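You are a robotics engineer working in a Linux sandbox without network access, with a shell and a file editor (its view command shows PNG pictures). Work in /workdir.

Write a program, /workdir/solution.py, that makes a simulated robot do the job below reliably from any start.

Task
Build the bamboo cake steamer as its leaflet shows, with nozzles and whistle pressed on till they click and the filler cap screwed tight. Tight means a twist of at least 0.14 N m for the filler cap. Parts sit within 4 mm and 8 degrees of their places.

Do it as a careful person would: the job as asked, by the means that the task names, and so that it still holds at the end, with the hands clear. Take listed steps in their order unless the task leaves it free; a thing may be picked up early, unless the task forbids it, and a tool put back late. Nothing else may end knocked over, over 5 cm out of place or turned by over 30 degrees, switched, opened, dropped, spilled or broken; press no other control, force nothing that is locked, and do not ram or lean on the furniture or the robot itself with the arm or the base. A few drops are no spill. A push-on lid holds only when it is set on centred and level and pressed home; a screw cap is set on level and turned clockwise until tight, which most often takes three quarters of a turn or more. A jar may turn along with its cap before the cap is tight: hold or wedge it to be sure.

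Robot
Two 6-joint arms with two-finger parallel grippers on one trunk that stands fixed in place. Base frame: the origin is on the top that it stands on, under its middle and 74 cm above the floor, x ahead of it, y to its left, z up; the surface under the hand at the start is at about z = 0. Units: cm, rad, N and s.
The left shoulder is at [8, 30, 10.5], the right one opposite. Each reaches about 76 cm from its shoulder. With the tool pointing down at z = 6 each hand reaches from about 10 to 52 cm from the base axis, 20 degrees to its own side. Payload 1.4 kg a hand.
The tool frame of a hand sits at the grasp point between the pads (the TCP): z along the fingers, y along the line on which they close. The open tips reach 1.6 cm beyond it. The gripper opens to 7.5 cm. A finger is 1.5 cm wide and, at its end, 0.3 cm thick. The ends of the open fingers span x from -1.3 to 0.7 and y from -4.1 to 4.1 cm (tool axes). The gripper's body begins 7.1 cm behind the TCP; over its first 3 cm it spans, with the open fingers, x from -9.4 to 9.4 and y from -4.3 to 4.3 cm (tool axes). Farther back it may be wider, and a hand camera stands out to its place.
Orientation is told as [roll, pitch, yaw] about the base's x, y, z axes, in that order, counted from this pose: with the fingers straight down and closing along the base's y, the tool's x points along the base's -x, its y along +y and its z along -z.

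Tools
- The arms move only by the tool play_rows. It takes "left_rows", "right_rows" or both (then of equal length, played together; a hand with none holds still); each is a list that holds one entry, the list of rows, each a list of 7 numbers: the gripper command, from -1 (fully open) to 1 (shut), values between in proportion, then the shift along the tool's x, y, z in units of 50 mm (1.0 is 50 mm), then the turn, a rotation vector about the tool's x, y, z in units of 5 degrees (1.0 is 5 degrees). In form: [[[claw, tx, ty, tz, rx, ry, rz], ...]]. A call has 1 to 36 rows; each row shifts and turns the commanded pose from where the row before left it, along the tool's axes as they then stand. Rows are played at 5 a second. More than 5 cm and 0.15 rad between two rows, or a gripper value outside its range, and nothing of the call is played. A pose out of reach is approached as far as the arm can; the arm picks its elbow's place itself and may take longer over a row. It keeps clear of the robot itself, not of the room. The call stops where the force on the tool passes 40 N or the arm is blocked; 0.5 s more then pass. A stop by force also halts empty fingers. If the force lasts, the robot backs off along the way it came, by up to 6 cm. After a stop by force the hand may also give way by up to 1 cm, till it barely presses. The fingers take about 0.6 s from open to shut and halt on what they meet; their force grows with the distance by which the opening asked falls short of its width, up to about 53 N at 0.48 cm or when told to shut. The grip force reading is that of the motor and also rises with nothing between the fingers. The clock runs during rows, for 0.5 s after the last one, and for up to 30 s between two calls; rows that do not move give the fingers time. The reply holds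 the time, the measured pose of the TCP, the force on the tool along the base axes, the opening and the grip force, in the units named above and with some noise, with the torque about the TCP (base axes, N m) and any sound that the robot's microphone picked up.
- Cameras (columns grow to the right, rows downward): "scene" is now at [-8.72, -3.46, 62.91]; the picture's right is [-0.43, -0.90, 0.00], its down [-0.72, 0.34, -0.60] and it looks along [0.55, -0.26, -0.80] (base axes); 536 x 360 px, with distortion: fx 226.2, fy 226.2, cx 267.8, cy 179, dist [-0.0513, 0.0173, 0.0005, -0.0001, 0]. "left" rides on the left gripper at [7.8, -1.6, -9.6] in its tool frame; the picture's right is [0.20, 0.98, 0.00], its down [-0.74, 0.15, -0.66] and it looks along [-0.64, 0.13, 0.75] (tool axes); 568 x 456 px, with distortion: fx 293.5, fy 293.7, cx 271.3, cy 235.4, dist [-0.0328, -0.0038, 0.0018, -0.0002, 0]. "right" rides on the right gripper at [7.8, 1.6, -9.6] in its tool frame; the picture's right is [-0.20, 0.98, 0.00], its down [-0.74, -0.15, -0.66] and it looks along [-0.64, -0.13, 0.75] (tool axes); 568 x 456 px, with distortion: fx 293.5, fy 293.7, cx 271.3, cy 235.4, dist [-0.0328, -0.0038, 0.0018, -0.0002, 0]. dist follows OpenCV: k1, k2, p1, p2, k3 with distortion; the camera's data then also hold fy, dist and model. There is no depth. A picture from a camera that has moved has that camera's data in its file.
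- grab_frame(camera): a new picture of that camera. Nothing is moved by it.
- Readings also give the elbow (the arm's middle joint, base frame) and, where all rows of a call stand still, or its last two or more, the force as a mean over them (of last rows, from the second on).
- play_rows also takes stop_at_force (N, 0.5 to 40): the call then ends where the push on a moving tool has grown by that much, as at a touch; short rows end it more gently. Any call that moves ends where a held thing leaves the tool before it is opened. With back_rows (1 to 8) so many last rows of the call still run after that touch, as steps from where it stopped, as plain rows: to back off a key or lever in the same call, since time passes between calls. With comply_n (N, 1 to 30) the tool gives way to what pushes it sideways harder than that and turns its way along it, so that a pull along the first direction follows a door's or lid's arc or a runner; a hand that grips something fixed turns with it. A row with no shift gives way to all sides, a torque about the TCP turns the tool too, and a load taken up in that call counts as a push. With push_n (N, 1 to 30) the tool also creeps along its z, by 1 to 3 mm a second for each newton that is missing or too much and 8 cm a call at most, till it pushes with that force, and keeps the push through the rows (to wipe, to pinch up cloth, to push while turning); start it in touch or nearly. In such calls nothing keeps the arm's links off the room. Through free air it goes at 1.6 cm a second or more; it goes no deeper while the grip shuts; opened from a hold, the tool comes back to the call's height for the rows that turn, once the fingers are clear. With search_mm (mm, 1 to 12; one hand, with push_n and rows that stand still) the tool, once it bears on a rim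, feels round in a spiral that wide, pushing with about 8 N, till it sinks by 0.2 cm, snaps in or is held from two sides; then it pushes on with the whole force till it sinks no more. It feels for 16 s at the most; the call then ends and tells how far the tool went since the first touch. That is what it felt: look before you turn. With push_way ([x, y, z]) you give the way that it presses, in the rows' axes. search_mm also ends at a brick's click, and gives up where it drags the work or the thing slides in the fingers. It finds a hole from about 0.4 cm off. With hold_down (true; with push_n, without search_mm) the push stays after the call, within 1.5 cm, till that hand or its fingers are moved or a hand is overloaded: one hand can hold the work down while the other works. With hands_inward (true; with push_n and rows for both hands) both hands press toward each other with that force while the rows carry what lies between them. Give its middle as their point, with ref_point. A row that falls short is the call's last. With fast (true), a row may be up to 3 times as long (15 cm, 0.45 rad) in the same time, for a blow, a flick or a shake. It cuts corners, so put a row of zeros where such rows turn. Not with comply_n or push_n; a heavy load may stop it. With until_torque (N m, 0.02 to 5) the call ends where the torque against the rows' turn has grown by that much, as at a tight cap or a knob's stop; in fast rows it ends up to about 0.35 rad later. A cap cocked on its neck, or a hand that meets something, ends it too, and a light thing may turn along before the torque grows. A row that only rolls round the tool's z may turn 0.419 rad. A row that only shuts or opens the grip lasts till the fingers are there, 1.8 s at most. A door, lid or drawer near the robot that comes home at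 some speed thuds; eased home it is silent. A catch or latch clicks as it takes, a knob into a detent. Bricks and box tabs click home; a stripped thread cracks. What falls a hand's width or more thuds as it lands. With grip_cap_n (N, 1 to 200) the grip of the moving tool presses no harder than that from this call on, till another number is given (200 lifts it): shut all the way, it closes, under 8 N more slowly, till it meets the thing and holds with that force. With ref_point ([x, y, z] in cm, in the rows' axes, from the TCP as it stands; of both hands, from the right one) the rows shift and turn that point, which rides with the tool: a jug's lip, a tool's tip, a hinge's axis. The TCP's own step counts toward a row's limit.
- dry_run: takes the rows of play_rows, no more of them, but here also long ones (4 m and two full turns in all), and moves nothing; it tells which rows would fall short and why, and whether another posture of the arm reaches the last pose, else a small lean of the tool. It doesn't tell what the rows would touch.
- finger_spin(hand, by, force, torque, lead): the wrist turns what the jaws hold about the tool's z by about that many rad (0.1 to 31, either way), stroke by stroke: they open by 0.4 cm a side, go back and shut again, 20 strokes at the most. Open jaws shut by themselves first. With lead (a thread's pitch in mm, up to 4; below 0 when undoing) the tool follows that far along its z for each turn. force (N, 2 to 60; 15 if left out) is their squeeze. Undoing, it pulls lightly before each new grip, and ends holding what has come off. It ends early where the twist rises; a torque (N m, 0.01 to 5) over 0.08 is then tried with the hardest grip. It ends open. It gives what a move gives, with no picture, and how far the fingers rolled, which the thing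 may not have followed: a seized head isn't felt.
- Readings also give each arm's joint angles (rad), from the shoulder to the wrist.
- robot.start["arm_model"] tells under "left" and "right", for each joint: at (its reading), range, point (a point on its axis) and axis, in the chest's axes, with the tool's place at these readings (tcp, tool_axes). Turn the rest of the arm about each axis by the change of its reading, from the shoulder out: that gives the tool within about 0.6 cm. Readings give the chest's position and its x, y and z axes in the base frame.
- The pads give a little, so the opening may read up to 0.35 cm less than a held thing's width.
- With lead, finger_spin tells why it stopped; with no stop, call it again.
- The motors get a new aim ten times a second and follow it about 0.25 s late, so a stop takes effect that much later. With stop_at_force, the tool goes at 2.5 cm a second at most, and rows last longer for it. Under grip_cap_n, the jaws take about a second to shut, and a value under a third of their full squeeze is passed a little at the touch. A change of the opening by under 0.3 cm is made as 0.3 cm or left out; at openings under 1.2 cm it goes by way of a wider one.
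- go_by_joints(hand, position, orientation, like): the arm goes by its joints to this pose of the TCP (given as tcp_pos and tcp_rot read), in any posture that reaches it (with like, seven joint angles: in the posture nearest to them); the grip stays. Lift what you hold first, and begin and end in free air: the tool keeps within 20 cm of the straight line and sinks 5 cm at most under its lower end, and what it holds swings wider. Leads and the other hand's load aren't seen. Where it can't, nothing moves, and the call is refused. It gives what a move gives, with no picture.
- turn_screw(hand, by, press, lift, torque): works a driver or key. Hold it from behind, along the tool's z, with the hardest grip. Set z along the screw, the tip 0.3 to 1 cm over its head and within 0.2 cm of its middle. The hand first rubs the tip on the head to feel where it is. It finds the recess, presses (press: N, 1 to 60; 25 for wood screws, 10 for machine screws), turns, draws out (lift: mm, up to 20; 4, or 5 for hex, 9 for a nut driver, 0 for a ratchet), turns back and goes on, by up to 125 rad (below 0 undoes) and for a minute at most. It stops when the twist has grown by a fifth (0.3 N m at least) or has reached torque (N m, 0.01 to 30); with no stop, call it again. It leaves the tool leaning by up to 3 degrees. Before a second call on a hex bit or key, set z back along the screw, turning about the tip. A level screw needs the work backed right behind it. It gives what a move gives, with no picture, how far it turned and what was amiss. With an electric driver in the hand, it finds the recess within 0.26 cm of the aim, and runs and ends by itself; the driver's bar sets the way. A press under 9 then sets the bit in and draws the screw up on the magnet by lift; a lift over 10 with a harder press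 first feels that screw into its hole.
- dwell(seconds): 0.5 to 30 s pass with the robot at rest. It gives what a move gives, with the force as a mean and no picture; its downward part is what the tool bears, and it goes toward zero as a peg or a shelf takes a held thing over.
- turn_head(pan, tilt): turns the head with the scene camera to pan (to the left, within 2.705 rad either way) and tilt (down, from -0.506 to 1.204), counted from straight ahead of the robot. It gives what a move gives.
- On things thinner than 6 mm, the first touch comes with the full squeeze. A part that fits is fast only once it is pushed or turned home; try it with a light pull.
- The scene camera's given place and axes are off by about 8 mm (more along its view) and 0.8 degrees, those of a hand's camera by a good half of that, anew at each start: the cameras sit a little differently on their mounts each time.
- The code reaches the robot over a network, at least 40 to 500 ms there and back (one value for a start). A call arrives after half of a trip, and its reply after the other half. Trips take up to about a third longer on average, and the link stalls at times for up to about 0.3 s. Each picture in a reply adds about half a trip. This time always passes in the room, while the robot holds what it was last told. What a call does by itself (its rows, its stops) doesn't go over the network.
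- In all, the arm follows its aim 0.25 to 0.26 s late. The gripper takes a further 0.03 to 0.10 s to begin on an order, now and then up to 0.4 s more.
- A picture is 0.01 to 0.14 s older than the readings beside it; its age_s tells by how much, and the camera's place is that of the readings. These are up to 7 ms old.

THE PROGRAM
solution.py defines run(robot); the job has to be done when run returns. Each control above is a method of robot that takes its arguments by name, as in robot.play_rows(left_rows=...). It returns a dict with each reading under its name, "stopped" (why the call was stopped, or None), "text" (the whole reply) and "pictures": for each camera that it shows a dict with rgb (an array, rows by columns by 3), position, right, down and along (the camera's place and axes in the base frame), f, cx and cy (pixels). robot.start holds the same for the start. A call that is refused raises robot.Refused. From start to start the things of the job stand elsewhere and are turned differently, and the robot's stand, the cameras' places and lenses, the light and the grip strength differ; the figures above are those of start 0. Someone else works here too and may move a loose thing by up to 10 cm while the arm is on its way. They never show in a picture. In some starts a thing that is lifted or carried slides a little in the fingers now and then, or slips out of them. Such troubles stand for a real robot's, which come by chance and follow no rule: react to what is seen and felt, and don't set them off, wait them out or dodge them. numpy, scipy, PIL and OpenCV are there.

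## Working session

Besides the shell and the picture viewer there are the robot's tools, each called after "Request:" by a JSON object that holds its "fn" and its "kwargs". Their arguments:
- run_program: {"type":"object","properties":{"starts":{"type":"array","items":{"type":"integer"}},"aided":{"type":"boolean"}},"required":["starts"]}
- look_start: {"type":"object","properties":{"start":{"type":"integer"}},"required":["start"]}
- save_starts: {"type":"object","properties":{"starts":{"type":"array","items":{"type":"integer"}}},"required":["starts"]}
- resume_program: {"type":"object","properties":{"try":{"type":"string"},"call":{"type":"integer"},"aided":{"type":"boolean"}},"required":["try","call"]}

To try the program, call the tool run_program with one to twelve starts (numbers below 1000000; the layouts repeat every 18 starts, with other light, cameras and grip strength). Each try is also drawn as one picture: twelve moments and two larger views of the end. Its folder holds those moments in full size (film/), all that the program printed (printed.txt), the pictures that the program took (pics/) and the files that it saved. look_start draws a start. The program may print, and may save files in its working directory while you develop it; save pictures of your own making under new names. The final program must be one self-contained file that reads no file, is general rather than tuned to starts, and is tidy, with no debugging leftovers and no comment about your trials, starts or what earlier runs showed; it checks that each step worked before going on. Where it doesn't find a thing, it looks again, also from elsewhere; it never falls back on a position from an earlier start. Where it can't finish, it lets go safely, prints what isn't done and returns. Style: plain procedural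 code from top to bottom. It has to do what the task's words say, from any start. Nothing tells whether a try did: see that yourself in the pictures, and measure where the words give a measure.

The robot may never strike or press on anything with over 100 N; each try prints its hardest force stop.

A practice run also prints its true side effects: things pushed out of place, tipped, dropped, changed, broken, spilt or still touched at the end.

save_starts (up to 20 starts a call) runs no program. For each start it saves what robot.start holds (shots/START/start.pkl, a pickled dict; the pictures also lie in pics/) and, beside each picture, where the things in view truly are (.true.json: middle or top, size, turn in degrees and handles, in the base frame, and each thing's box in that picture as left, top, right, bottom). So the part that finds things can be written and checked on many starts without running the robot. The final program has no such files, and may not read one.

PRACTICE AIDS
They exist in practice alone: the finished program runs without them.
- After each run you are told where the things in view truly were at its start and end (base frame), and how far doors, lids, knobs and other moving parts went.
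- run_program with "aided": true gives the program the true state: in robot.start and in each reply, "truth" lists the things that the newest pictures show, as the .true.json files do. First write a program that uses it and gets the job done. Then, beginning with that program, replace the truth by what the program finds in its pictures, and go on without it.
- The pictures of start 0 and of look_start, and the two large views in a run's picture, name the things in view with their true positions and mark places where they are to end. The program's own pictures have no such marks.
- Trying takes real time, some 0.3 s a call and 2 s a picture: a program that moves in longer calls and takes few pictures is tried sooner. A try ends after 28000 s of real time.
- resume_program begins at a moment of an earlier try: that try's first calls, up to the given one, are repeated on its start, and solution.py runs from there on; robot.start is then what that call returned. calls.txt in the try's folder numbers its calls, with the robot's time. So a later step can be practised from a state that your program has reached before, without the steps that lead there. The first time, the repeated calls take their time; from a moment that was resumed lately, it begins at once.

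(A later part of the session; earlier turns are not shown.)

View /workdir/v/a.png

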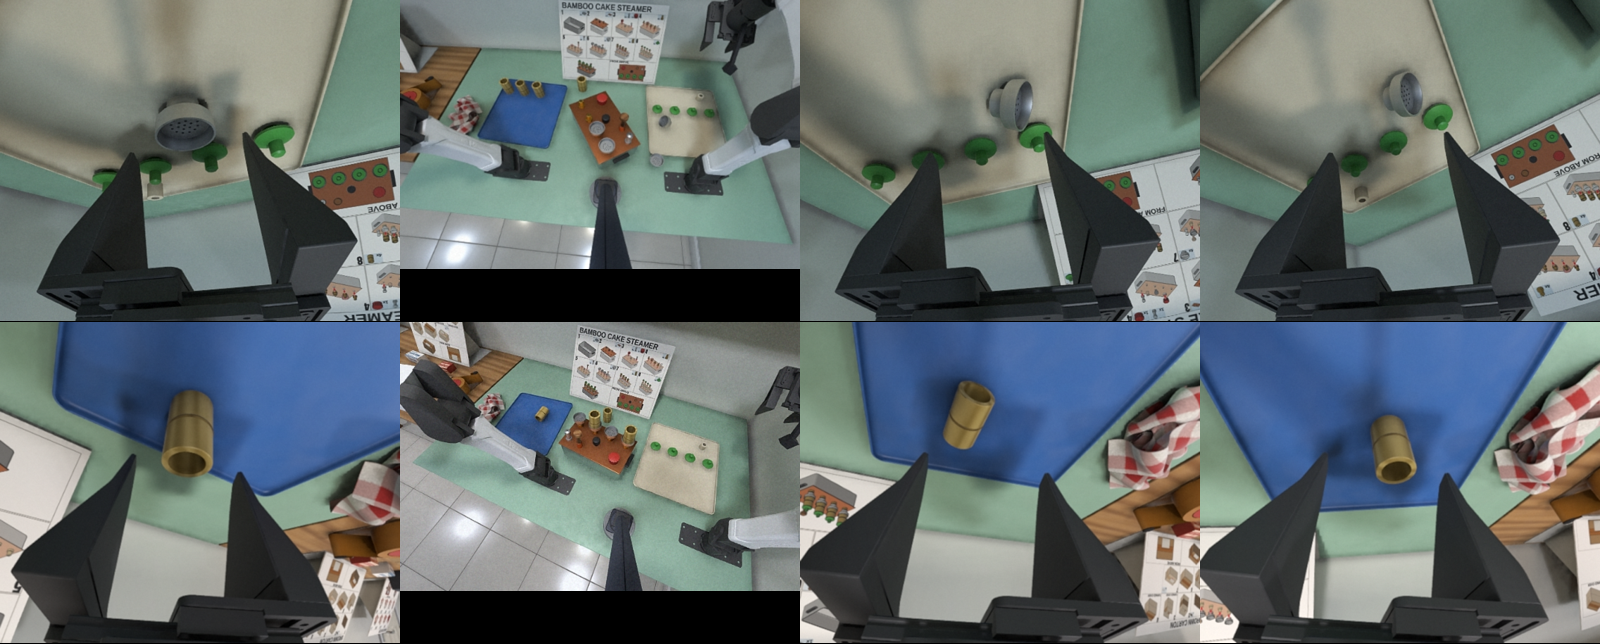

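Request:
{"fn": "run_program", "kwargs": {"starts": [217,218,224,227,228,233,31413,31414,52011,77019,240016,900005]}}

```text
start 217: the program ran to its end; ended at 891 s after 533 calls; force stops 0; side effects: none; picture: runs/040_start217/film.png
truly, at the start (base frame, cm): steamer boiler middle [35.5, 18.1, 4.0], turned -89.0 degrees; steam deck middle [26.0, 49.0, 2.6], turned -88.0 degrees; sieve cup middle [32.3, -4.2, 2.0], turned -90.0 degrees; bamboo tube middle [40.7, 60.2, 3.5], turned -88.0 degrees; tube stopper middle [40.3, -4.2, 2.0], turned -90.0 degrees; sieve cup middle [16.4, -0.4, 1.6], turned -56.0 degrees; bamboo tube middle [40.9, 53.0, 3.5], turned -88.0 degrees; tube stopper middle [40.3, -11.4, 2.0], turned -90.0 degrees; sieve cup middle [25.2, -13.5, 2.0], turned 1.0 degrees; bamboo tube middle [41.1, 45.8, 3.5], turned -88.0 degrees; tube stopper middle [40.3, -18.6, 2.0], turned -90.0 degrees; sieve cup middle [32.3, -25.8, 2.0], turned -90.0 degrees; bamboo tube middle [47.7, 18.4, 3.1], turned 177.0 degrees; tube stopper middle [40.3, -25.8, 2.0], turned -90.0 degrees; push rod middle [48.1, -23.0, 4.5], turned -90.0 degrees; steam nozzle middle [31.8, -14.5, 2.0], turned 20.0 degrees
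truly, at the end (base frame, cm): steamer boiler middle [35.5, 18.1, 4.0], turned -89.0 degrees; steam deck middle [35.5, 18.2, 9.4], turned -89.0 degrees; sieve cup middle [31.7, 28.1, 11.5], turned 5.0 degrees; bamboo tube middle [31.7, 14.8, 15.0], turned -158.0 degrees; tube stopper middle [31.8, 14.8, 18.9], turned -88.0 degrees; sieve cup middle [31.9, 21.4, 11.5], turned -1.0 degrees; bamboo tube middle [31.8, 28.0, 15.0], turned -136.0 degrees; tube stopper middle [31.7, 28.1, 18.9], turned -36.0 degrees; sieve cup middle [31.8, 14.8, 11.5], turned -3.0 degrees; bamboo tube middle [31.9, 8.2, 15.0], turned -155.0 degrees; tube stopper middle [31.9, 21.4, 18.9], turned -48.0 degrees; sieve cup middle [31.9, 8.2, 11.5], turned -34.0 degrees; bamboo tube middle [31.8, 21.5, 15.0], turned 170.0 degrees; tube stopper middle [31.9, 8.2, 18.9], turned -41.0 degrees; push rod middle [40.3, 13.3, 12.4], turned 104.0 degrees; steam nozzle middle [31.8, 21.4, 9.9], turned 59.0 degrees
Setback: the nozzle has slipped out of the fingers
The steamer is built.

start 218: the program ran to its end; ended at 855 s after 488 calls; force stops 0; side effects: none; picture: runs/040_start218/film.png
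truly, at the start (base frame, cm): steamer boiler middle [31.4, 12.3, 4.0], turned 80.0 degrees; steam deck middle [27.3, 45.1, 2.6], turned -84.0 degrees; sieve cup middle [29.5, -7.9, 2.0], turned 15.0 degrees; bamboo tube middle [41.2, 57.4, 3.5], turned -84.0 degrees; tube stopper middle [40.3, -9.2, 2.0], turned -90.0 degrees; sieve cup middle [32.3, -16.4, 2.0], turned -90.0 degrees; bamboo tube middle [41.9, 50.2, 3.5], turned -84.0 degrees; tube stopper middle [40.3, -16.4, 2.0], turned -90.0 degrees; sieve cup middle [23.3, -15.0, 2.0], turned -17.0 degrees; bamboo tube middle [42.6, 43.0, 3.5], turned -84.0 degrees; tube stopper middle [40.3, -23.6, 2.0], turned -90.0 degrees; sieve cup middle [32.3, -30.8, 2.0], turned -90.0 degrees; bamboo tube middle [46.0, 10.7, 3.1], turned -104.0 degrees; tube stopper middle [40.3, -30.8, 2.0], turned -90.0 degrees; push rod middle [48.1, -28.0, 4.5], turned -90.0 degrees; steam nozzle middle [14.5, -13.9, 1.6], turned 132.0 degrees
truly, at the end (base frame, cm): steamer boiler middle [31.4, 12.3, 4.0], turned 80.0 degrees; steam deck middle [31.4, 12.4, 9.4], turned -101.0 degrees; sieve cup middle [29.8, 22.8, 11.5], turned 30.0 degrees; bamboo tube middle [28.6, 16.2, 15.0], turned -155.0 degrees; tube stopper middle [29.8, 22.9, 18.9], turned -92.0 degrees; sieve cup middle [27.3, 9.8, 11.5], turned -61.0 degrees; bamboo tube middle [29.7, 22.9, 15.0], turned -138.0 degrees; tube stopper middle [28.7, 16.1, 18.9], turned -69.0 degrees; sieve cup middle [28.5, 16.2, 11.5], turned 0.0 degrees; bamboo tube middle [27.3, 9.9, 15.0], turned -143.0 degrees; tube stopper middle [27.4, 10.0, 18.9], turned -40.0 degrees; sieve cup middle [26.0, 3.3, 11.5], turned -29.0 degrees; bamboo tube middle [26.1, 3.4, 15.0], turned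 -78.0 degrees; tube stopper middle [26.0, 3.4, 18.9], turned -28.0 degrees; push rod middle [35.2, 6.6, 12.4], turned -43.0 degrees; steam nozzle middle [29.8, 22.8, 9.9], turned -169.0 degrees
Setback: things have changed round the tube
The steamer is built.

start 224: the program ran to its end; ended at 899 s after 527 calls; force stops 0; side effects: none; picture: runs/040_start224/film.png
truly, at the start (base frame, cm): steamer boiler middle [31.9, -20.3, 4.0], turned -173.0 degrees; steam deck middle [29.1, 14.5, 2.6], turned -84.0 degrees; sieve cup middle [28.1, -39.3, 2.0], turned -122.0 degrees; bamboo tube middle [43.0, 26.7, 3.5], turned -84.0 degrees; tube stopper middle [40.3, -39.2, 2.0], turned -90.0 degrees; sieve cup middle [32.3, -46.4, 2.0], turned -90.0 degrees; bamboo tube middle [43.7, 19.5, 3.5], turned -84.0 degrees; tube stopper middle [40.3, -46.4, 2.0], turned -90.0 degrees; sieve cup middle [25.5, -55.2, 2.0], turned -1.0 degrees; bamboo tube middle [44.4, 12.4, 3.5], turned -84.0 degrees; tube stopper middle [40.3, -53.6, 2.0], turned -90.0 degrees; sieve cup middle [32.3, -60.8, 2.0], turned -90.0 degrees; bamboo tube middle [45.1, 5.2, 3.5], turned -84.0 degrees; tube stopper middle [40.3, -60.8, 2.0], turned -90.0 degrees; push rod middle [48.1, -58.0, 4.5], turned -90.0 degrees; steam nozzle middle [31.3, -51.6, 2.0], turned -98.0 degrees
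truly, at the end (base frame, cm): steamer boiler middle [35.7, -24.6, 4.0], turned -173.0 degrees; steam deck middle [35.7, -24.6, 9.4], turned -174.0 degrees; sieve cup middle [32.1, -21.4, 11.5], turned -138.0 degrees; bamboo tube middle [32.1, -21.3, 15.0], turned 178.0 degrees; tube stopper middle [38.7, -20.6, 18.9], turned -75.0 degrees; sieve cup middle [45.2, -19.9, 11.5], turned -41.0 degrees; bamboo tube middle [25.4, -22.1, 15.0], turned -175.0 degrees; tube stopper middle [32.0, -21.4, 18.9], turned -52.0 degrees; sieve cup middle [25.4, -22.1, 11.5], turned 75.0 degrees; bamboo tube middle [38.6, -20.7, 15.0], turned -115.0 degrees; tube stopper middle [45.1, -19.9, 18.9], turned -35.0 degrees; sieve cup middle [38.6, -20.6, 11.5], turned -26.0 degrees; bamboo tube middle [45.0, -19.9, 15.0], turned -113.0 degrees; tube stopper middle [25.5, -22.0, 18.9], turned -25.0 degrees; push rod middle [31.2, -29.9, 12.4], turned -63.0 degrees; steam nozzle middle [45.1, -19.9, 9.9], turned -1.0 degrees
The steamer is built.

start 227: the program ran to its end; ended at 1122 s after 517 calls; force stops 0; side effects: none; picture: runs/040_start227/film.png
truly, at the start (base frame, cm): steamer boiler middle [36.5, 12.4, 4.0], turned 169.0 degrees; steam deck middle [27.8, 46.9, 2.6], turned -89.0 degrees; sieve cup middle [32.3, -9.2, 2.0], turned -90.0 degrees; bamboo tube middle [42.7, 57.9, 3.5], turned -89.0 degrees; tube stopper middle [40.3, -9.2, 2.0], turned -90.0 degrees; sieve cup middle [32.3, -16.4, 2.0], turned -90.0 degrees; bamboo tube middle [42.8, 50.7, 3.5], turned -89.0 degrees; tube stopper middle [40.3, -16.4, 2.0], turned -90.0 degrees; sieve cup middle [10.0, -9.2, 1.6], turned -135.0 degrees; bamboo tube middle [42.9, 43.5,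 3.5], turned -89.0 degrees; tube stopper middle [40.3, -23.6, 2.0], turned -90.0 degrees; sieve cup middle [32.3, -30.8, 2.0], turned -90.0 degrees; bamboo tube middle [55.5, 37.3, 3.1], turned -23.0 degrees; tube stopper middle [40.3, -30.8, 2.0], turned -90.0 degrees; push rod middle [48.1, -28.0, 4.5], turned -90.0 degrees; steam nozzle middle [23.8, -7.2, 2.0], turned 165.0 degrees
truly, at the end (base frame, cm): steamer boiler middle [36.6, 12.4, 4.0], turned 168.0 degrees; steam deck middle [36.6, 12.4, 9.4], turned 168.0 degrees; sieve cup middle [34.2, 16.6, 11.5], turned -54.0 degrees; bamboo tube middle [27.8, 18.0, 15.0], turned -162.0 degrees; tube stopper middle [40.6, 15.3, 18.9], turned -67.0 degrees; sieve cup middle [47.1, 13.8, 11.5], turned -53.0 degrees; bamboo tube middle [34.3, 16.6, 15.0], turned -140.0 degrees; tube stopper middle [47.2, 13.8, 18.9], turned -61.0 degrees; sieve cup middle [40.6, 15.3, 11.5], turned -64.0 degrees; bamboo tube middle [40.7, 15.4, 15.0], turned -131.0 degrees; tube stopper middle [27.7, 18.0, 18.9], turned 5.0 degrees; sieve cup middle [27.8, 18.0, 11.5], turned -42.0 degrees; bamboo tube middle [47.1, 13.9, 15.0], turned -57.0 degrees; tube stopper middle [34.4, 16.6, 18.9], turned 22.0 degrees; push rod middle [30.7, 8.7, 12.4], turned -40.0 degrees; steam nozzle middle [34.2, 16.6, 9.9], turned -158.0 degrees
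The steamer is built.

start 228: the program ran to its end; ended at 873 s after 534 calls; force stops 0; side effects: none; picture: runs/040_start228/film.png
truly, at the start (base frame, cm): steamer boiler middle [28.1, 11.5, 4.0], turned 24.0 degrees; steam deck middle [28.7, 46.1, 2.6], turned -93.0 degrees; sieve cup middle [23.2, -25.7, 2.0], turned -94.0 degrees; bamboo tube middle [44.2, 56.1, 3.5], turned -93.0 degrees; tube stopper middle [40.3, -9.2, 2.0], turned -90.0 degrees; sieve cup middle [32.3, -16.4, 2.0], turned -90.0 degrees; bamboo tube middle [43.9, 48.9, 3.5], turned -93.0 degrees; tube stopper middle [40.3, -16.4, 2.0], turned -90.0 degrees; sieve cup middle [30.1, -24.0, 2.0], turned -76.0 degrees; bamboo tube middle [43.5, 41.7, 3.5], turned -93.0 degrees; tube stopper middle [40.3, -23.6, 2.0], turned -90.0 degrees; sieve cup middle [32.3, -30.8, 2.0], turned -90.0 degrees; bamboo tube middle [48.2, 4.8, 3.1], turned 46.0 degrees; tube stopper middle [40.3, -30.8, 2.0], turned -90.0 degrees; push rod middle [48.1, -28.0, 4.5], turned -90.0 degrees; steam nozzle middle [21.7, -15.7, 2.0], turned 157.0 degrees
truly, at the end (base frame, cm): steamer boiler middle [28.1, 11.5, 4.0], turned 24.0 degrees; steam deck middle [28.1, 11.6, 9.4], turned -156.0 degrees; sieve cup middle [23.5, 13.5, 11.5], turned -6.0 degrees; bamboo tube middle [23.5, 13.5, 15.0], turned -179.0 degrees; tube stopper middle [29.7, 16.3, 18.9], turned -63.0 degrees; sieve cup middle [35.6, 18.9, 11.5], turned -45.0 degrees; bamboo tube middle [29.6, 16.3, 15.0], turned -158.0 degrees; tube stopper middle [35.7, 18.9, 18.9], turned -54.0 degrees; sieve cup middle [29.7, 16.2, 11.5], turned -40.0 degrees; bamboo tube middle [35.6, 18.9, 15.0], turned -124.0 degrees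; tube stopper middle [17.5, 11.0, 18.9], turned -80.0 degrees; sieve cup middle [17.6, 10.9, 11.5], turned 2.0 degrees; bamboo tube middle [17.5, 10.9, 15.0], turned 83.0 degrees; tube stopper middle [23.5, 13.6, 18.9], turned -14.0 degrees; push rod middle [25.5, 5.1, 12.4], turned -29.0 degrees; filler cap middle [37.5, 11.4, 9.5], turned 100.0 degrees
Setback: things have changed round the stopper
The steamer is built.

start 233: the program ran to its end; ended at 947 s after 540 calls; force stops 0; side effects: none; picture: runs/040_start233/film.png
truly, at the start (base frame, cm): steamer boiler middle [37.0, 17.7, 4.0], turned 172.0 degrees; steam deck middle [28.1, 45.6, 2.6], turned -94.0 degrees; sieve cup middle [9.5, -6.2, 1.6], turned 23.0 degrees; bamboo tube middle [43.9, 55.3, 3.5], turned -94.0 degrees; tube stopper middle [40.3, -9.2, 2.0], turned -90.0 degrees; sieve cup middle [32.3, -16.4, 2.0], turned -90.0 degrees; bamboo tube middle [43.3, 48.1, 3.5], turned -94.0 degrees; tube stopper middle [40.3, -16.4, 2.0], turned -90.0 degrees; sieve cup middle [17.2, -14.2, 1.6], turned -110.0 degrees; bamboo tube middle [42.8, 40.9, 3.5], turned -94.0 degrees; tube stopper middle [40.3, -23.6, 2.0], turned -90.0 degrees; sieve cup middle [32.3, -30.8, 2.0], turned -90.0 degrees; bamboo tube middle [50.9, -1.0, 3.1], turned -7.0 degrees; tube stopper middle [40.3, -30.8, 2.0], turned -90.0 degrees; push rod middle [48.1, -28.0, 4.5], turned -90.0 degrees; steam nozzle middle [26.8, -11.1, 2.0], turned -92.0 degrees
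truly, at the end (base frame, cm): steamer boiler middle [37.0, 17.7, 4.0], turned 172.0 degrees; steam deck middle [37.1, 17.7, 9.4], turned 171.0 degrees; sieve cup middle [34.4, 21.7, 11.5], turned 83.0 degrees; bamboo tube middle [40.9, 20.8, 15.0], turned -147.0 degrees; tube stopper middle [27.9, 22.8, 18.9], turned -58.0 degrees; sieve cup middle [27.9, 22.8, 11.5], turned -48.0 degrees; bamboo tube middle [34.4, 21.8, 15.0], turned -142.0 degrees; tube stopper middle [47.6, 19.7, 18.9], turned -50.0 degrees; sieve cup middle [47.4, 19.7, 11.5], turned -59.0 degrees; bamboo tube middle [27.8, 22.8, 15.0], turned -134.0 degrees; tube stopper middle [40.9, 20.8, 18.9], turned -18.0 degrees; sieve cup middle [40.9, 20.8, 11.5], turned 1.0 degrees; bamboo tube middle [47.6, 19.8, 15.0], turned 4.0 degrees; tube stopper middle [34.5, 21.8, 18.9], turned 1.0 degrees; push rod middle [31.3, 13.8, 12.4], turned -33.0 degrees; steam nozzle middle [40.9, 20.7, 9.9], turned 127.0 degrees
The steamer is built.

start 31413: the program ran to its end; ended at 877 s after 472 calls; force stops 0; side effects: none; picture: runs/040_start31413/film.png
truly, at the start (base frame, cm): steamer boiler middle [31.7, 12.3, 4.0], turned 92.0 degrees; steam deck middle [24.5, 44.4, 2.6], turned -94.0 degrees; sieve cup middle [32.3, -9.2, 2.0], turned -90.0 degrees; bamboo tube middle [40.3, 54.1, 3.5], turned -94.0 degrees; tube stopper middle [40.3, -9.2, 2.0], turned -90.0 degrees; sieve cup middle [32.3, -16.4, 2.0], turned -90.0 degrees; bamboo tube middle [39.7, 46.9, 3.5], turned -94.0 degrees; tube stopper middle [40.3, -16.4, 2.0], turned -90.0 degrees; sieve cup middle [32.3, -23.6, 2.0], turned -90.0 degrees; bamboo tube middle [39.2, 39.7, 3.5], turned -94.0 degrees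; tube stopper middle [40.3, -23.6, 2.0], turned -90.0 degrees; sieve cup middle [32.3, -30.8, 2.0], turned -90.0 degrees; bamboo tube middle [45.1, 10.2, 3.1], turned -165.0 degrees; tube stopper middle [40.3, -30.8, 2.0], turned -90.0 degrees; push rod middle [48.1, -28.0, 4.5], turned -90.0 degrees; steam nozzle middle [18.9, -6.1, 1.6], turned 72.0 degrees
truly, at the end (base frame, cm): steamer boiler middle [31.7, 12.3, 4.0], turned 92.0 degrees; steam deck middle [31.7, 12.4, 9.4], turned -89.0 degrees; sieve cup middle [27.9, 22.2, 11.5], turned -110.0 degrees; bamboo tube middle [28.1, 15.6, 15.0], turned -169.0 degrees; tube stopper middle [28.0, 15.7, 18.9], turned -106.0 degrees; sieve cup middle [28.1, 15.5, 11.5], turned -75.0 degrees; bamboo tube middle [28.4, 2.5, 15.0], turned -173.0 degrees; tube stopper middle [28.0, 22.2, 18.9], turned -56.0 degrees; sieve cup middle [28.5, 2.4, 11.5], turned -83.0 degrees; bamboo tube middle [28.3, 8.9, 15.0], turned -159.0 degrees; tube stopper middle [28.5, 2.4, 18.9], turned -47.0 degrees; sieve cup middle [28.3, 9.0, 11.5], turned -27.0 degrees; bamboo tube middle [27.9, 22.3, 15.0], turned -73.0 degrees; tube stopper middle [28.2, 9.0, 18.9], turned -29.0 degrees; push rod middle [36.7, 7.5, 12.4], turned -41.0 degrees; steam nozzle middle [28.1, 15.6, 9.9], turned 106.0 degrees
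Setback: things have changed round the nozzle
The steamer is built.

start 31414: the program ran to its end; ended at 897 s after 558 calls; force stops 0; side effects: none; picture: runs/040_start31414/film.png
truly, at the start (base frame, cm): steamer boiler middle [32.1, 6.0, 4.0], turned 149.0 degrees; steam deck middle [22.1, 42.8, 2.6], turned -92.0 degrees; sieve cup middle [27.3, -14.2, 2.0], turned -90.0 degrees; bamboo tube middle [37.4, 53.2, 3.5], turned -92.0 degrees; tube stopper middle [35.3, -14.2, 2.0], turned -90.0 degrees; sieve cup middle [9.8, -15.1, 1.6], turned -8.0 degrees; bamboo tube middle [37.2, 46.0, 3.5], turned -92.0 degrees; tube stopper middle [35.3, -21.4, 2.0], turned -90.0 degrees; sieve cup middle [27.6, -27.2, 2.0], turned 82.0 degrees; bamboo tube middle [37.0, 38.8, 3.5], turned -92.0 degrees; tube stopper middle [35.3, -28.6, 2.0], turned -90.0 degrees; sieve cup middle [27.3, -35.8, 2.0], turned -90.0 degrees; bamboo tube middle [40.8, 33.2, 3.5], turned -82.0 degrees; tube stopper middle [35.3, -35.8, 2.0], turned -90.0 degrees; push rod middle [43.1, -33.0, 4.5], turned -90.0 degrees; steam nozzle middle [24.1, -20.8, 2.0], turned 29.0 degrees
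truly, at the end (base frame, cm): steamer boiler middle [32.1, 6.0, 4.0], turned 149.0 degrees; steam deck middle [32.1, 6.0, 9.4], turned -31.0 degrees; sieve cup middle [27.4, 4.7, 11.5], turned -63.0 degrees; bamboo tube middle [27.4, 4.8, 15.0], turned 173.0 degrees; tube stopper middle [27.4, 4.7, 18.9], turned -89.0 degrees; sieve cup middle [33.1, 1.3, 11.5], turned 48.0 degrees; bamboo tube middle [21.9, 8.3, 15.0], turned 179.0 degrees; tube stopper middle [38.8, -2.1, 18.9], turned -71.0 degrees; sieve cup middle [38.7, -2.2, 11.5], turned 125.0 degrees; bamboo tube middle [38.7, -2.1, 15.0], turned -149.0 degrees; tube stopper middle [21.8, 8.3, 18.9], turned -22.0 degrees; sieve cup middle [21.8, 8.2, 11.5], turned 42.0 degrees; bamboo tube middle [33.0, 1.4, 15.0], turned -129.0 degrees; tube stopper middle [33.0, 1.5, 18.9], turned -31.0 degrees; push rod middle [38.9, 7.5, 12.4], turned -38.0 degrees; steam nozzle middle [33.1, 1.2, 9.9], turned 70.0 degrees
Setback: a move was cut short
The steamer is built.

start 52011: the program ran to its end; ended at 1069 s after 503 calls; force stops 0; side effects: none; picture: runs/040_start52011/film.png
truly, at the start (base frame, cm): steamer boiler middle [22.3, 2.5, 4.0], turned 31.0 degrees; steam deck middle [24.8, 35.8, 2.6], turned -94.0 degrees; sieve cup middle [12.5, -17.0, 1.6], turned -39.0 degrees; bamboo tube middle [40.6, 45.5, 3.5], turned -94.0 degrees; tube stopper middle [35.3, -19.2, 2.0], turned -90.0 degrees; sieve cup middle [27.3, -26.4, 2.0], turned -90.0 degrees; bamboo tube middle [40.0, 38.3, 3.5], turned -94.0 degrees; tube stopper middle [35.3, -26.4, 2.0], turned -90.0 degrees; sieve cup middle [27.3, -33.6, 2.0], turned -90.0 degrees; bamboo tube middle [39.5, 31.1,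 3.5], turned -94.0 degrees; tube stopper middle [35.3, -33.6, 2.0], turned -90.0 degrees; sieve cup middle [27.3, -40.8, 2.0], turned -90.0 degrees; bamboo tube middle [44.5, 13.1, 3.1], turned -125.0 degrees; tube stopper middle [35.3, -40.8, 2.0], turned -90.0 degrees; push rod middle [43.1, -38.0, 4.5], turned -90.0 degrees; steam nozzle middle [24.6, -19.5, 2.0], turned -110.0 degrees
truly, at the end (base frame, cm): steamer boiler middle [22.3, 2.5, 4.0], turned 31.0 degrees; steam deck middle [22.4, 2.6, 9.4], turned -149.0 degrees; sieve cup middle [23.4, 7.4, 11.5], turned -9.0 degrees; bamboo tube middle [29.2, 10.9, 15.0], turned -152.0 degrees; tube stopper middle [29.1, 11.0, 18.9], turned -49.0 degrees; sieve cup middle [17.7, 4.0, 11.5], turned -46.0 degrees; bamboo tube middle [12.0, 0.6, 15.0], turned 163.0 degrees; tube stopper middle [23.4, 7.4, 18.9], turned -38.0 degrees; sieve cup middle [29.0, 10.8, 11.5], turned -4.0 degrees; bamboo tube middle [17.7, 4.0, 15.0], turned -164.0 degrees; tube stopper middle [17.7, 4.0, 18.9], turned -8.0 degrees; sieve cup middle [12.1, 0.6, 11.5], turned 29.0 degrees; bamboo tube middle [23.4, 7.5, 15.0], turned -176.0 degrees; tube stopper middle [12.0, 0.7, 18.9], turned 13.0 degrees; push rod middle [20.5, -4.1, 12.4], turned -16.0 degrees; steam nozzle middle [12.0, 0.6, 9.9], turned -4.0 degrees
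The steamer is built.

start 77019: the program ran to its end; ended at 914 s after 544 calls; force stops 0; side effects: none; picture: runs/040_start77019/film.png
truly, at the start (base frame, cm): steamer boiler middle [27.6, 10.0, 4.0], turned 21.0 degrees; steam deck middle [24.5, 42.2, 2.6], turned -85.0 degrees; sieve cup middle [31.8, -13.9, 2.0], turned 97.0 degrees; bamboo tube middle [38.5, 54.2, 3.5], turned -85.0 degrees; tube stopper middle [40.3, -9.2, 2.0], turned -90.0 degrees; sieve cup middle [14.4, -6.8, 1.6], turned 162.0 degrees; bamboo tube middle [39.1, 47.0, 3.5], turned -85.0 degrees; tube stopper middle [40.3, -16.4, 2.0], turned -90.0 degrees; sieve cup middle [25.6, -24.4, 2.0], turned 3.0 degrees; bamboo tube middle [39.8, 39.9, 3.5], turned -85.0 degrees; tube stopper middle [40.3, -23.6, 2.0], turned -90.0 degrees; sieve cup middle [32.3, -30.8, 2.0], turned -90.0 degrees; bamboo tube middle [51.1, 8.5, 3.1], turned -94.0 degrees; tube stopper middle [40.3, -30.8, 2.0], turned -90.0 degrees; push rod middle [48.1, -28.0, 4.5], turned -90.0 degrees; steam nozzle middle [13.8, -20.0, 1.6], turned 4.0 degrees
truly, at the end (base frame, cm): steamer boiler middle [27.7, 10.0, 4.0], turned 21.0 degrees; steam deck middle [27.7, 10.1, 9.4], turned 21.0 degrees; sieve cup middle [38.2, 10.2, 11.5], turned 135.0 degrees; bamboo tube middle [32.2, 8.0, 15.0], turned -163.0 degrees; tube stopper middle [38.2, 10.3, 18.9], turned -68.0 degrees; sieve cup middle [25.9, 5.6, 11.5], turned 158.0 degrees; bamboo tube middle [19.6, 3.2, 15.0], turned 175.0 degrees; tube stopper middle [32.2, 8.1, 18.9], turned -55.0 degrees; sieve cup middle [19.7, 3.2, 11.5], turned 55.0 degrees; bamboo tube middle [38.2, 10.3, 15.0], turned -137.0 degrees; tube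 stopper middle [25.9, 5.6, 18.9], turned -39.0 degrees; sieve cup middle [32.1, 7.9, 11.5], turned -52.0 degrees; bamboo tube middle [25.8, 5.6, 15.0], turned -106.0 degrees; tube stopper middle [19.7, 3.2, 18.9], turned -17.0 degrees; push rod middle [30.7, 16.3, 12.4], turned -34.0 degrees; steam nozzle middle [38.2, 10.2, 9.9], turned 106.0 degrees
Setback: a move was cut short
Setback: there is no clear way for the arm
Setback: the deck has slipped out of the fingers
Setback: things have changed round the nozzle
The steamer is built.

start 240016: the program ran to its end; ended at 1019 s after 506 calls; force stops 0; side effects: none; picture: runs/040_start240016/film.png
truly, at the start (base frame, cm): steamer boiler middle [32.1, 6.0, 4.0], turned 149.0 degrees; steam deck middle [22.1, 42.8, 2.6], turned -92.0 degrees; sieve cup middle [27.3, -14.2, 2.0], turned -90.0 degrees; bamboo tube middle [37.4, 53.2, 3.5], turned -92.0 degrees; tube stopper middle [35.3, -14.2, 2.0], turned -90.0 degrees; sieve cup middle [9.8, -15.1, 1.6], turned -8.0 degrees; bamboo tube middle [37.2, 46.0, 3.5], turned -92.0 degrees; tube stopper middle [35.3, -21.4, 2.0], turned -90.0 degrees; sieve cup middle [27.6, -27.2, 2.0], turned 82.0 degrees; bamboo tube middle [37.0, 38.8, 3.5], turned -92.0 degrees; tube stopper middle [35.3, -28.6, 2.0], turned -90.0 degrees; sieve cup middle [27.3, -35.8, 2.0], turned -90.0 degrees; bamboo tube middle [40.8, 33.2, 3.5], turned -82.0 degrees; tube stopper middle [35.3, -35.8, 2.0], turned -90.0 degrees; push rod middle [43.1, -33.0, 4.5], turned -90.0 degrees; steam nozzle middle [24.1, -20.8, 2.0], turned 29.0 degrees
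truly, at the end (base frame, cm): steamer boiler middle [32.1, 6.0, 4.0], turned 149.0 degrees; steam deck middle [32.2, 6.0, 9.4], turned -31.0 degrees; sieve cup middle [38.7, -2.3, 11.5], turned -87.0 degrees; bamboo tube middle [27.4, 4.6, 15.0], turned 177.0 degrees; tube stopper middle [27.5, 4.6, 18.9], turned -81.0 degrees; sieve cup middle [33.1, 1.2, 11.5], turned -56.0 degrees; bamboo tube middle [21.8, 8.0, 15.0], turned 177.0 degrees; tube stopper middle [38.6, -2.2, 18.9], turned -70.0 degrees; sieve cup middle [21.8, 8.1, 11.5], turned 153.0 degrees; bamboo tube middle [38.7, -2.3, 15.0], turned -149.0 degrees; tube stopper middle [33.1, 1.3, 18.9], turned -42.0 degrees; sieve cup middle [27.6, 4.6, 11.5], turned -40.0 degrees; bamboo tube middle [33.1, 1.3, 15.0], turned -132.0 degrees; tube stopper middle [21.8, 8.1, 18.9], turned -10.0 degrees; push rod middle [38.9, 7.4, 12.4], turned -41.0 degrees; steam nozzle middle [38.8, -2.2, 9.9], turned 58.0 degrees
Setback: things have changed round the cup
The steamer is built.

start 900005: the program ran to its end; ended at 848 s after 461 calls; force stops 0; side effects: none; picture: runs/040_start900005/film.png
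truly, at the start (base frame, cm): steamer boiler middle [33.9, 15.9, 4.0], turned -92.0 degrees; steam deck middle [26.6, 48.8, 2.6], turned -83.0 degrees; sieve cup middle [11.9, -7.2, 1.6], turned -101.0 degrees; bamboo tube middle [40.1, 61.5, 3.5], turned -83.0 degrees; tube stopper middle [40.3, -4.2, 2.0], turned -90.0 degrees; sieve cup middle [31.0, -15.7, 2.0], turned 103.0 degrees; bamboo tube middle [41.0, 54.3, 3.5], turned -83.0 degrees; tube stopper middle [40.3, -11.4, 2.0], turned -90.0 degrees; sieve cup middle [17.6, -18.5, 1.6], turned 110.0 degrees; bamboo tube middle [41.9, 47.2, 3.5], turned -83.0 degrees; tube stopper middle [40.3, -18.6, 2.0], turned -90.0 degrees; sieve cup middle [32.3, -25.8, 2.0], turned -90.0 degrees; bamboo tube middle [50.6, 16.0, 3.1], turned 108.0 degrees; tube stopper middle [40.3, -25.8, 2.0], turned -90.0 degrees; push rod middle [48.1, -23.0, 4.5], turned -90.0 degrees; steam nozzle middle [31.9, -8.3, 2.0], turned -79.0 degrees
truly, at the end (base frame, cm): steamer boiler middle [33.9, 15.9, 4.0], turned -92.0 degrees; steam deck middle [33.8, 16.0, 9.4], turned -93.0 degrees; sieve cup middle [30.8, 26.0, 11.5], turned -36.0 degrees; bamboo tube middle [30.1, 12.8, 15.0], turned -156.0 degrees; tube stopper middle [30.1, 12.9, 18.9], turned -100.0 degrees; sieve cup middle [30.1, 12.9, 11.5], turned 135.0 degrees; bamboo tube middle [30.5, 19.4, 15.0], turned -136.0 degrees; tube stopper middle [30.7, 26.2, 18.9], turned -51.0 degrees; sieve cup middle [30.5, 19.5, 11.5], turned 164.0 degrees; bamboo tube middle [30.8, 26.1, 15.0], turned -119.0 degrees; tube stopper middle [30.6, 19.4, 18.9], turned -61.0 degrees; sieve cup middle [29.8, 6.3, 11.5], turned -46.0 degrees; bamboo tube middle [29.8, 6.2, 15.0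], turned 78.0 degrees; tube stopper middle [29.7, 6.2, 18.9], turned -40.0 degrees; push rod middle [38.4, 10.8, 12.4], turned -45.0 degrees; steam nozzle middle [30.7, 26.1, 9.9], turned -39.0 degrees
The steamer is built.
```

View /workdir/runs/040_start224/film.png

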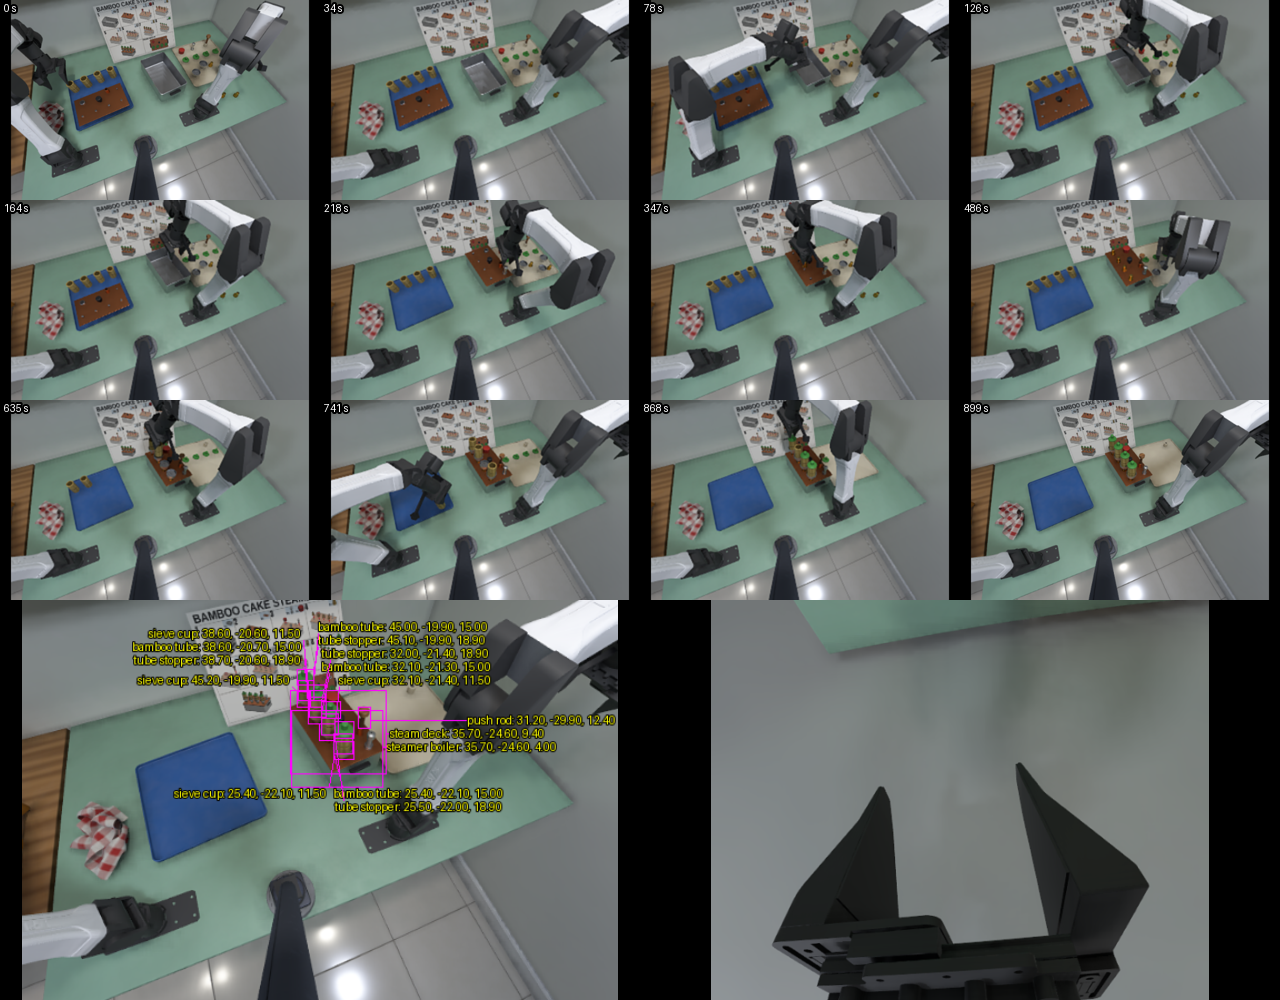

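```bash
cd /workdir; for s in 224 77019 31414 217; do echo == $s; ls runs/040_start$s/pics | grep png | sed 's/.png//; s/_left/l/; s/_right/r/; s/_scene/S/' | tr '\n' ' '; echo; done
```

```text
== 224
000l 000r 000S 011S 015S 022l 025l 029l 034S 039l 043l 048S 053l 055l 062r 066r 070r 073r 076r 079S 082r 086S 089r 093r 096r 101r 106S 109r 112r 117r 121r 128r 130r 138r 141r 148r 150r 157r 161r 198r 203r 211r 213r 220r 224r 230r 232r 242r 245r 252r 254r 261r 264r 272r 274r 281r 285r 292r 294r 301r 305r 311r 313r 318r 321r 329r 331r 338r 341r 348r 350r 356r 359r 366r 368r 374r 377r 385r 387r 393r 396r 402r 404r 411r 417l 424l 427l 434l 440r 447r 449r 456r 462l 470l 472l 479l 485r 491r 494r 499r 503r 509r 511r 517r 520r 527r 529r 535r 538r 545r 547r 554r 557r 563r 565r 571r 574S 575S 
== 77019
000l 000r 000S 009S 013l 017l 021l 024l 027l 033r 037r 041r 044r 047r 054l 059l 065S 074S 079l 083S 086l 088l 094l 098S 102l 106l 116S 121l 126S 132l 134l 142l 149r 156r 158r 160r 181r 184r 192r 194r 203r 211l 237l 241l 246S 250r 256r 258r 268r 271r 279r 288r 291r 299r 301r 308r 316l 322l 324l 332l 338r 346r 348r 353r 356r 363r 365r 373r 376r 383r 385r 392r 395r 401r 403r 409r 416l 423l 425l 430l 434l 441l 443l 451l 454l 461l 463l 471l 474l 480l 490l 493l 499l 501l 507l 512l 519l 521l 528l 534r 541r 543r 550r 553r 559r 561r 567r 570r 577r 579r 586r 589S 592r 595S 
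== 31414
000l 000r 000S 009S 013l 017l 021l 025l 027l 034r 038r 042r 045S 049r 052r 055r 062l 067l 073S 081S 086l 090S 094l 096l 101l 109r 117r 119r 139r 142r 150r 152r 169r 177l 204l 209l 216l 218l 228l 235r 241r 243r 260r 264r 270r 272r 282r 285r 293r 295r 303r 306r 314r 316r 322r 325r 333r 335r 341r 344r 352r 354r 361r 364r 371r 373r 380r 387l 395l 397l 404l 407l 415l 417l 437l 440l 447l 449l 469l 472l 478l 480l 488l 491l 498l 500l 502l 524l 528l 535l 537l 545l 551r 558r 560r 568r 571r 578r 580r 586r 589r 595r 597r 605r 608S 609S 
== 217
000l 000r 000S 009S 013S 019l 023l 027l 030l 033l 039r 043r 047r 051S 055r 058r 061r 068l 073l 079S 083l 085l 092l 099r 106r 109r 121r 130l 137l 139l 147l 150l 179l 184l 191l 193l 200l 204l 210l 212l 222l 225l 233l 235l 243l 250r 260S 261S 264r 268r 276r 278r 280r 306r 309r 317r 319r 324r 332l 339l 341l 347l 350l 356l 358l 364l 367l 374l 376l 384l 387l 393l 395l 401l 407r 413r 415r 421r 428l 434l 436l 444l 447l 454l 456l 464l 467l 474l 477l 483l 486l 492l 494l 500l 505l 511l 513l 518l 521l 528l 530l 537l 543r 549r 551r 558r 566l 572l 574l 581l 584S 585S 
```

```bash
cd /workdir && python3 - <<'E'
from PIL import Image, ImageDraw
A=[('224','015_scene'),('224','034_scene'),('224','048_scene'),('224','079_scene'),
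('77019','065_scene'),('77019','074_scene'),('77019','098_scene'),('77019','116_scene'),
('31414','073_scene'),('31414','081_scene'),('217','250_right'),('217','264_right')]
W=Image.new('RGB',(4*400,3*275))
for i,(s,n) in enumerate(A):
    im=Image.open(f'runs/040_start{s}/pics/{n}.png').convert('RGB'); im.thumbnail((400,275)); ImageDraw.Draw(im).text((3,3),s+' '+n,fill='yellow'); W.paste(im,((i%4)*400,(i//4)*275))
W.save('v/a.png')
E
```

```text
(no output)
```

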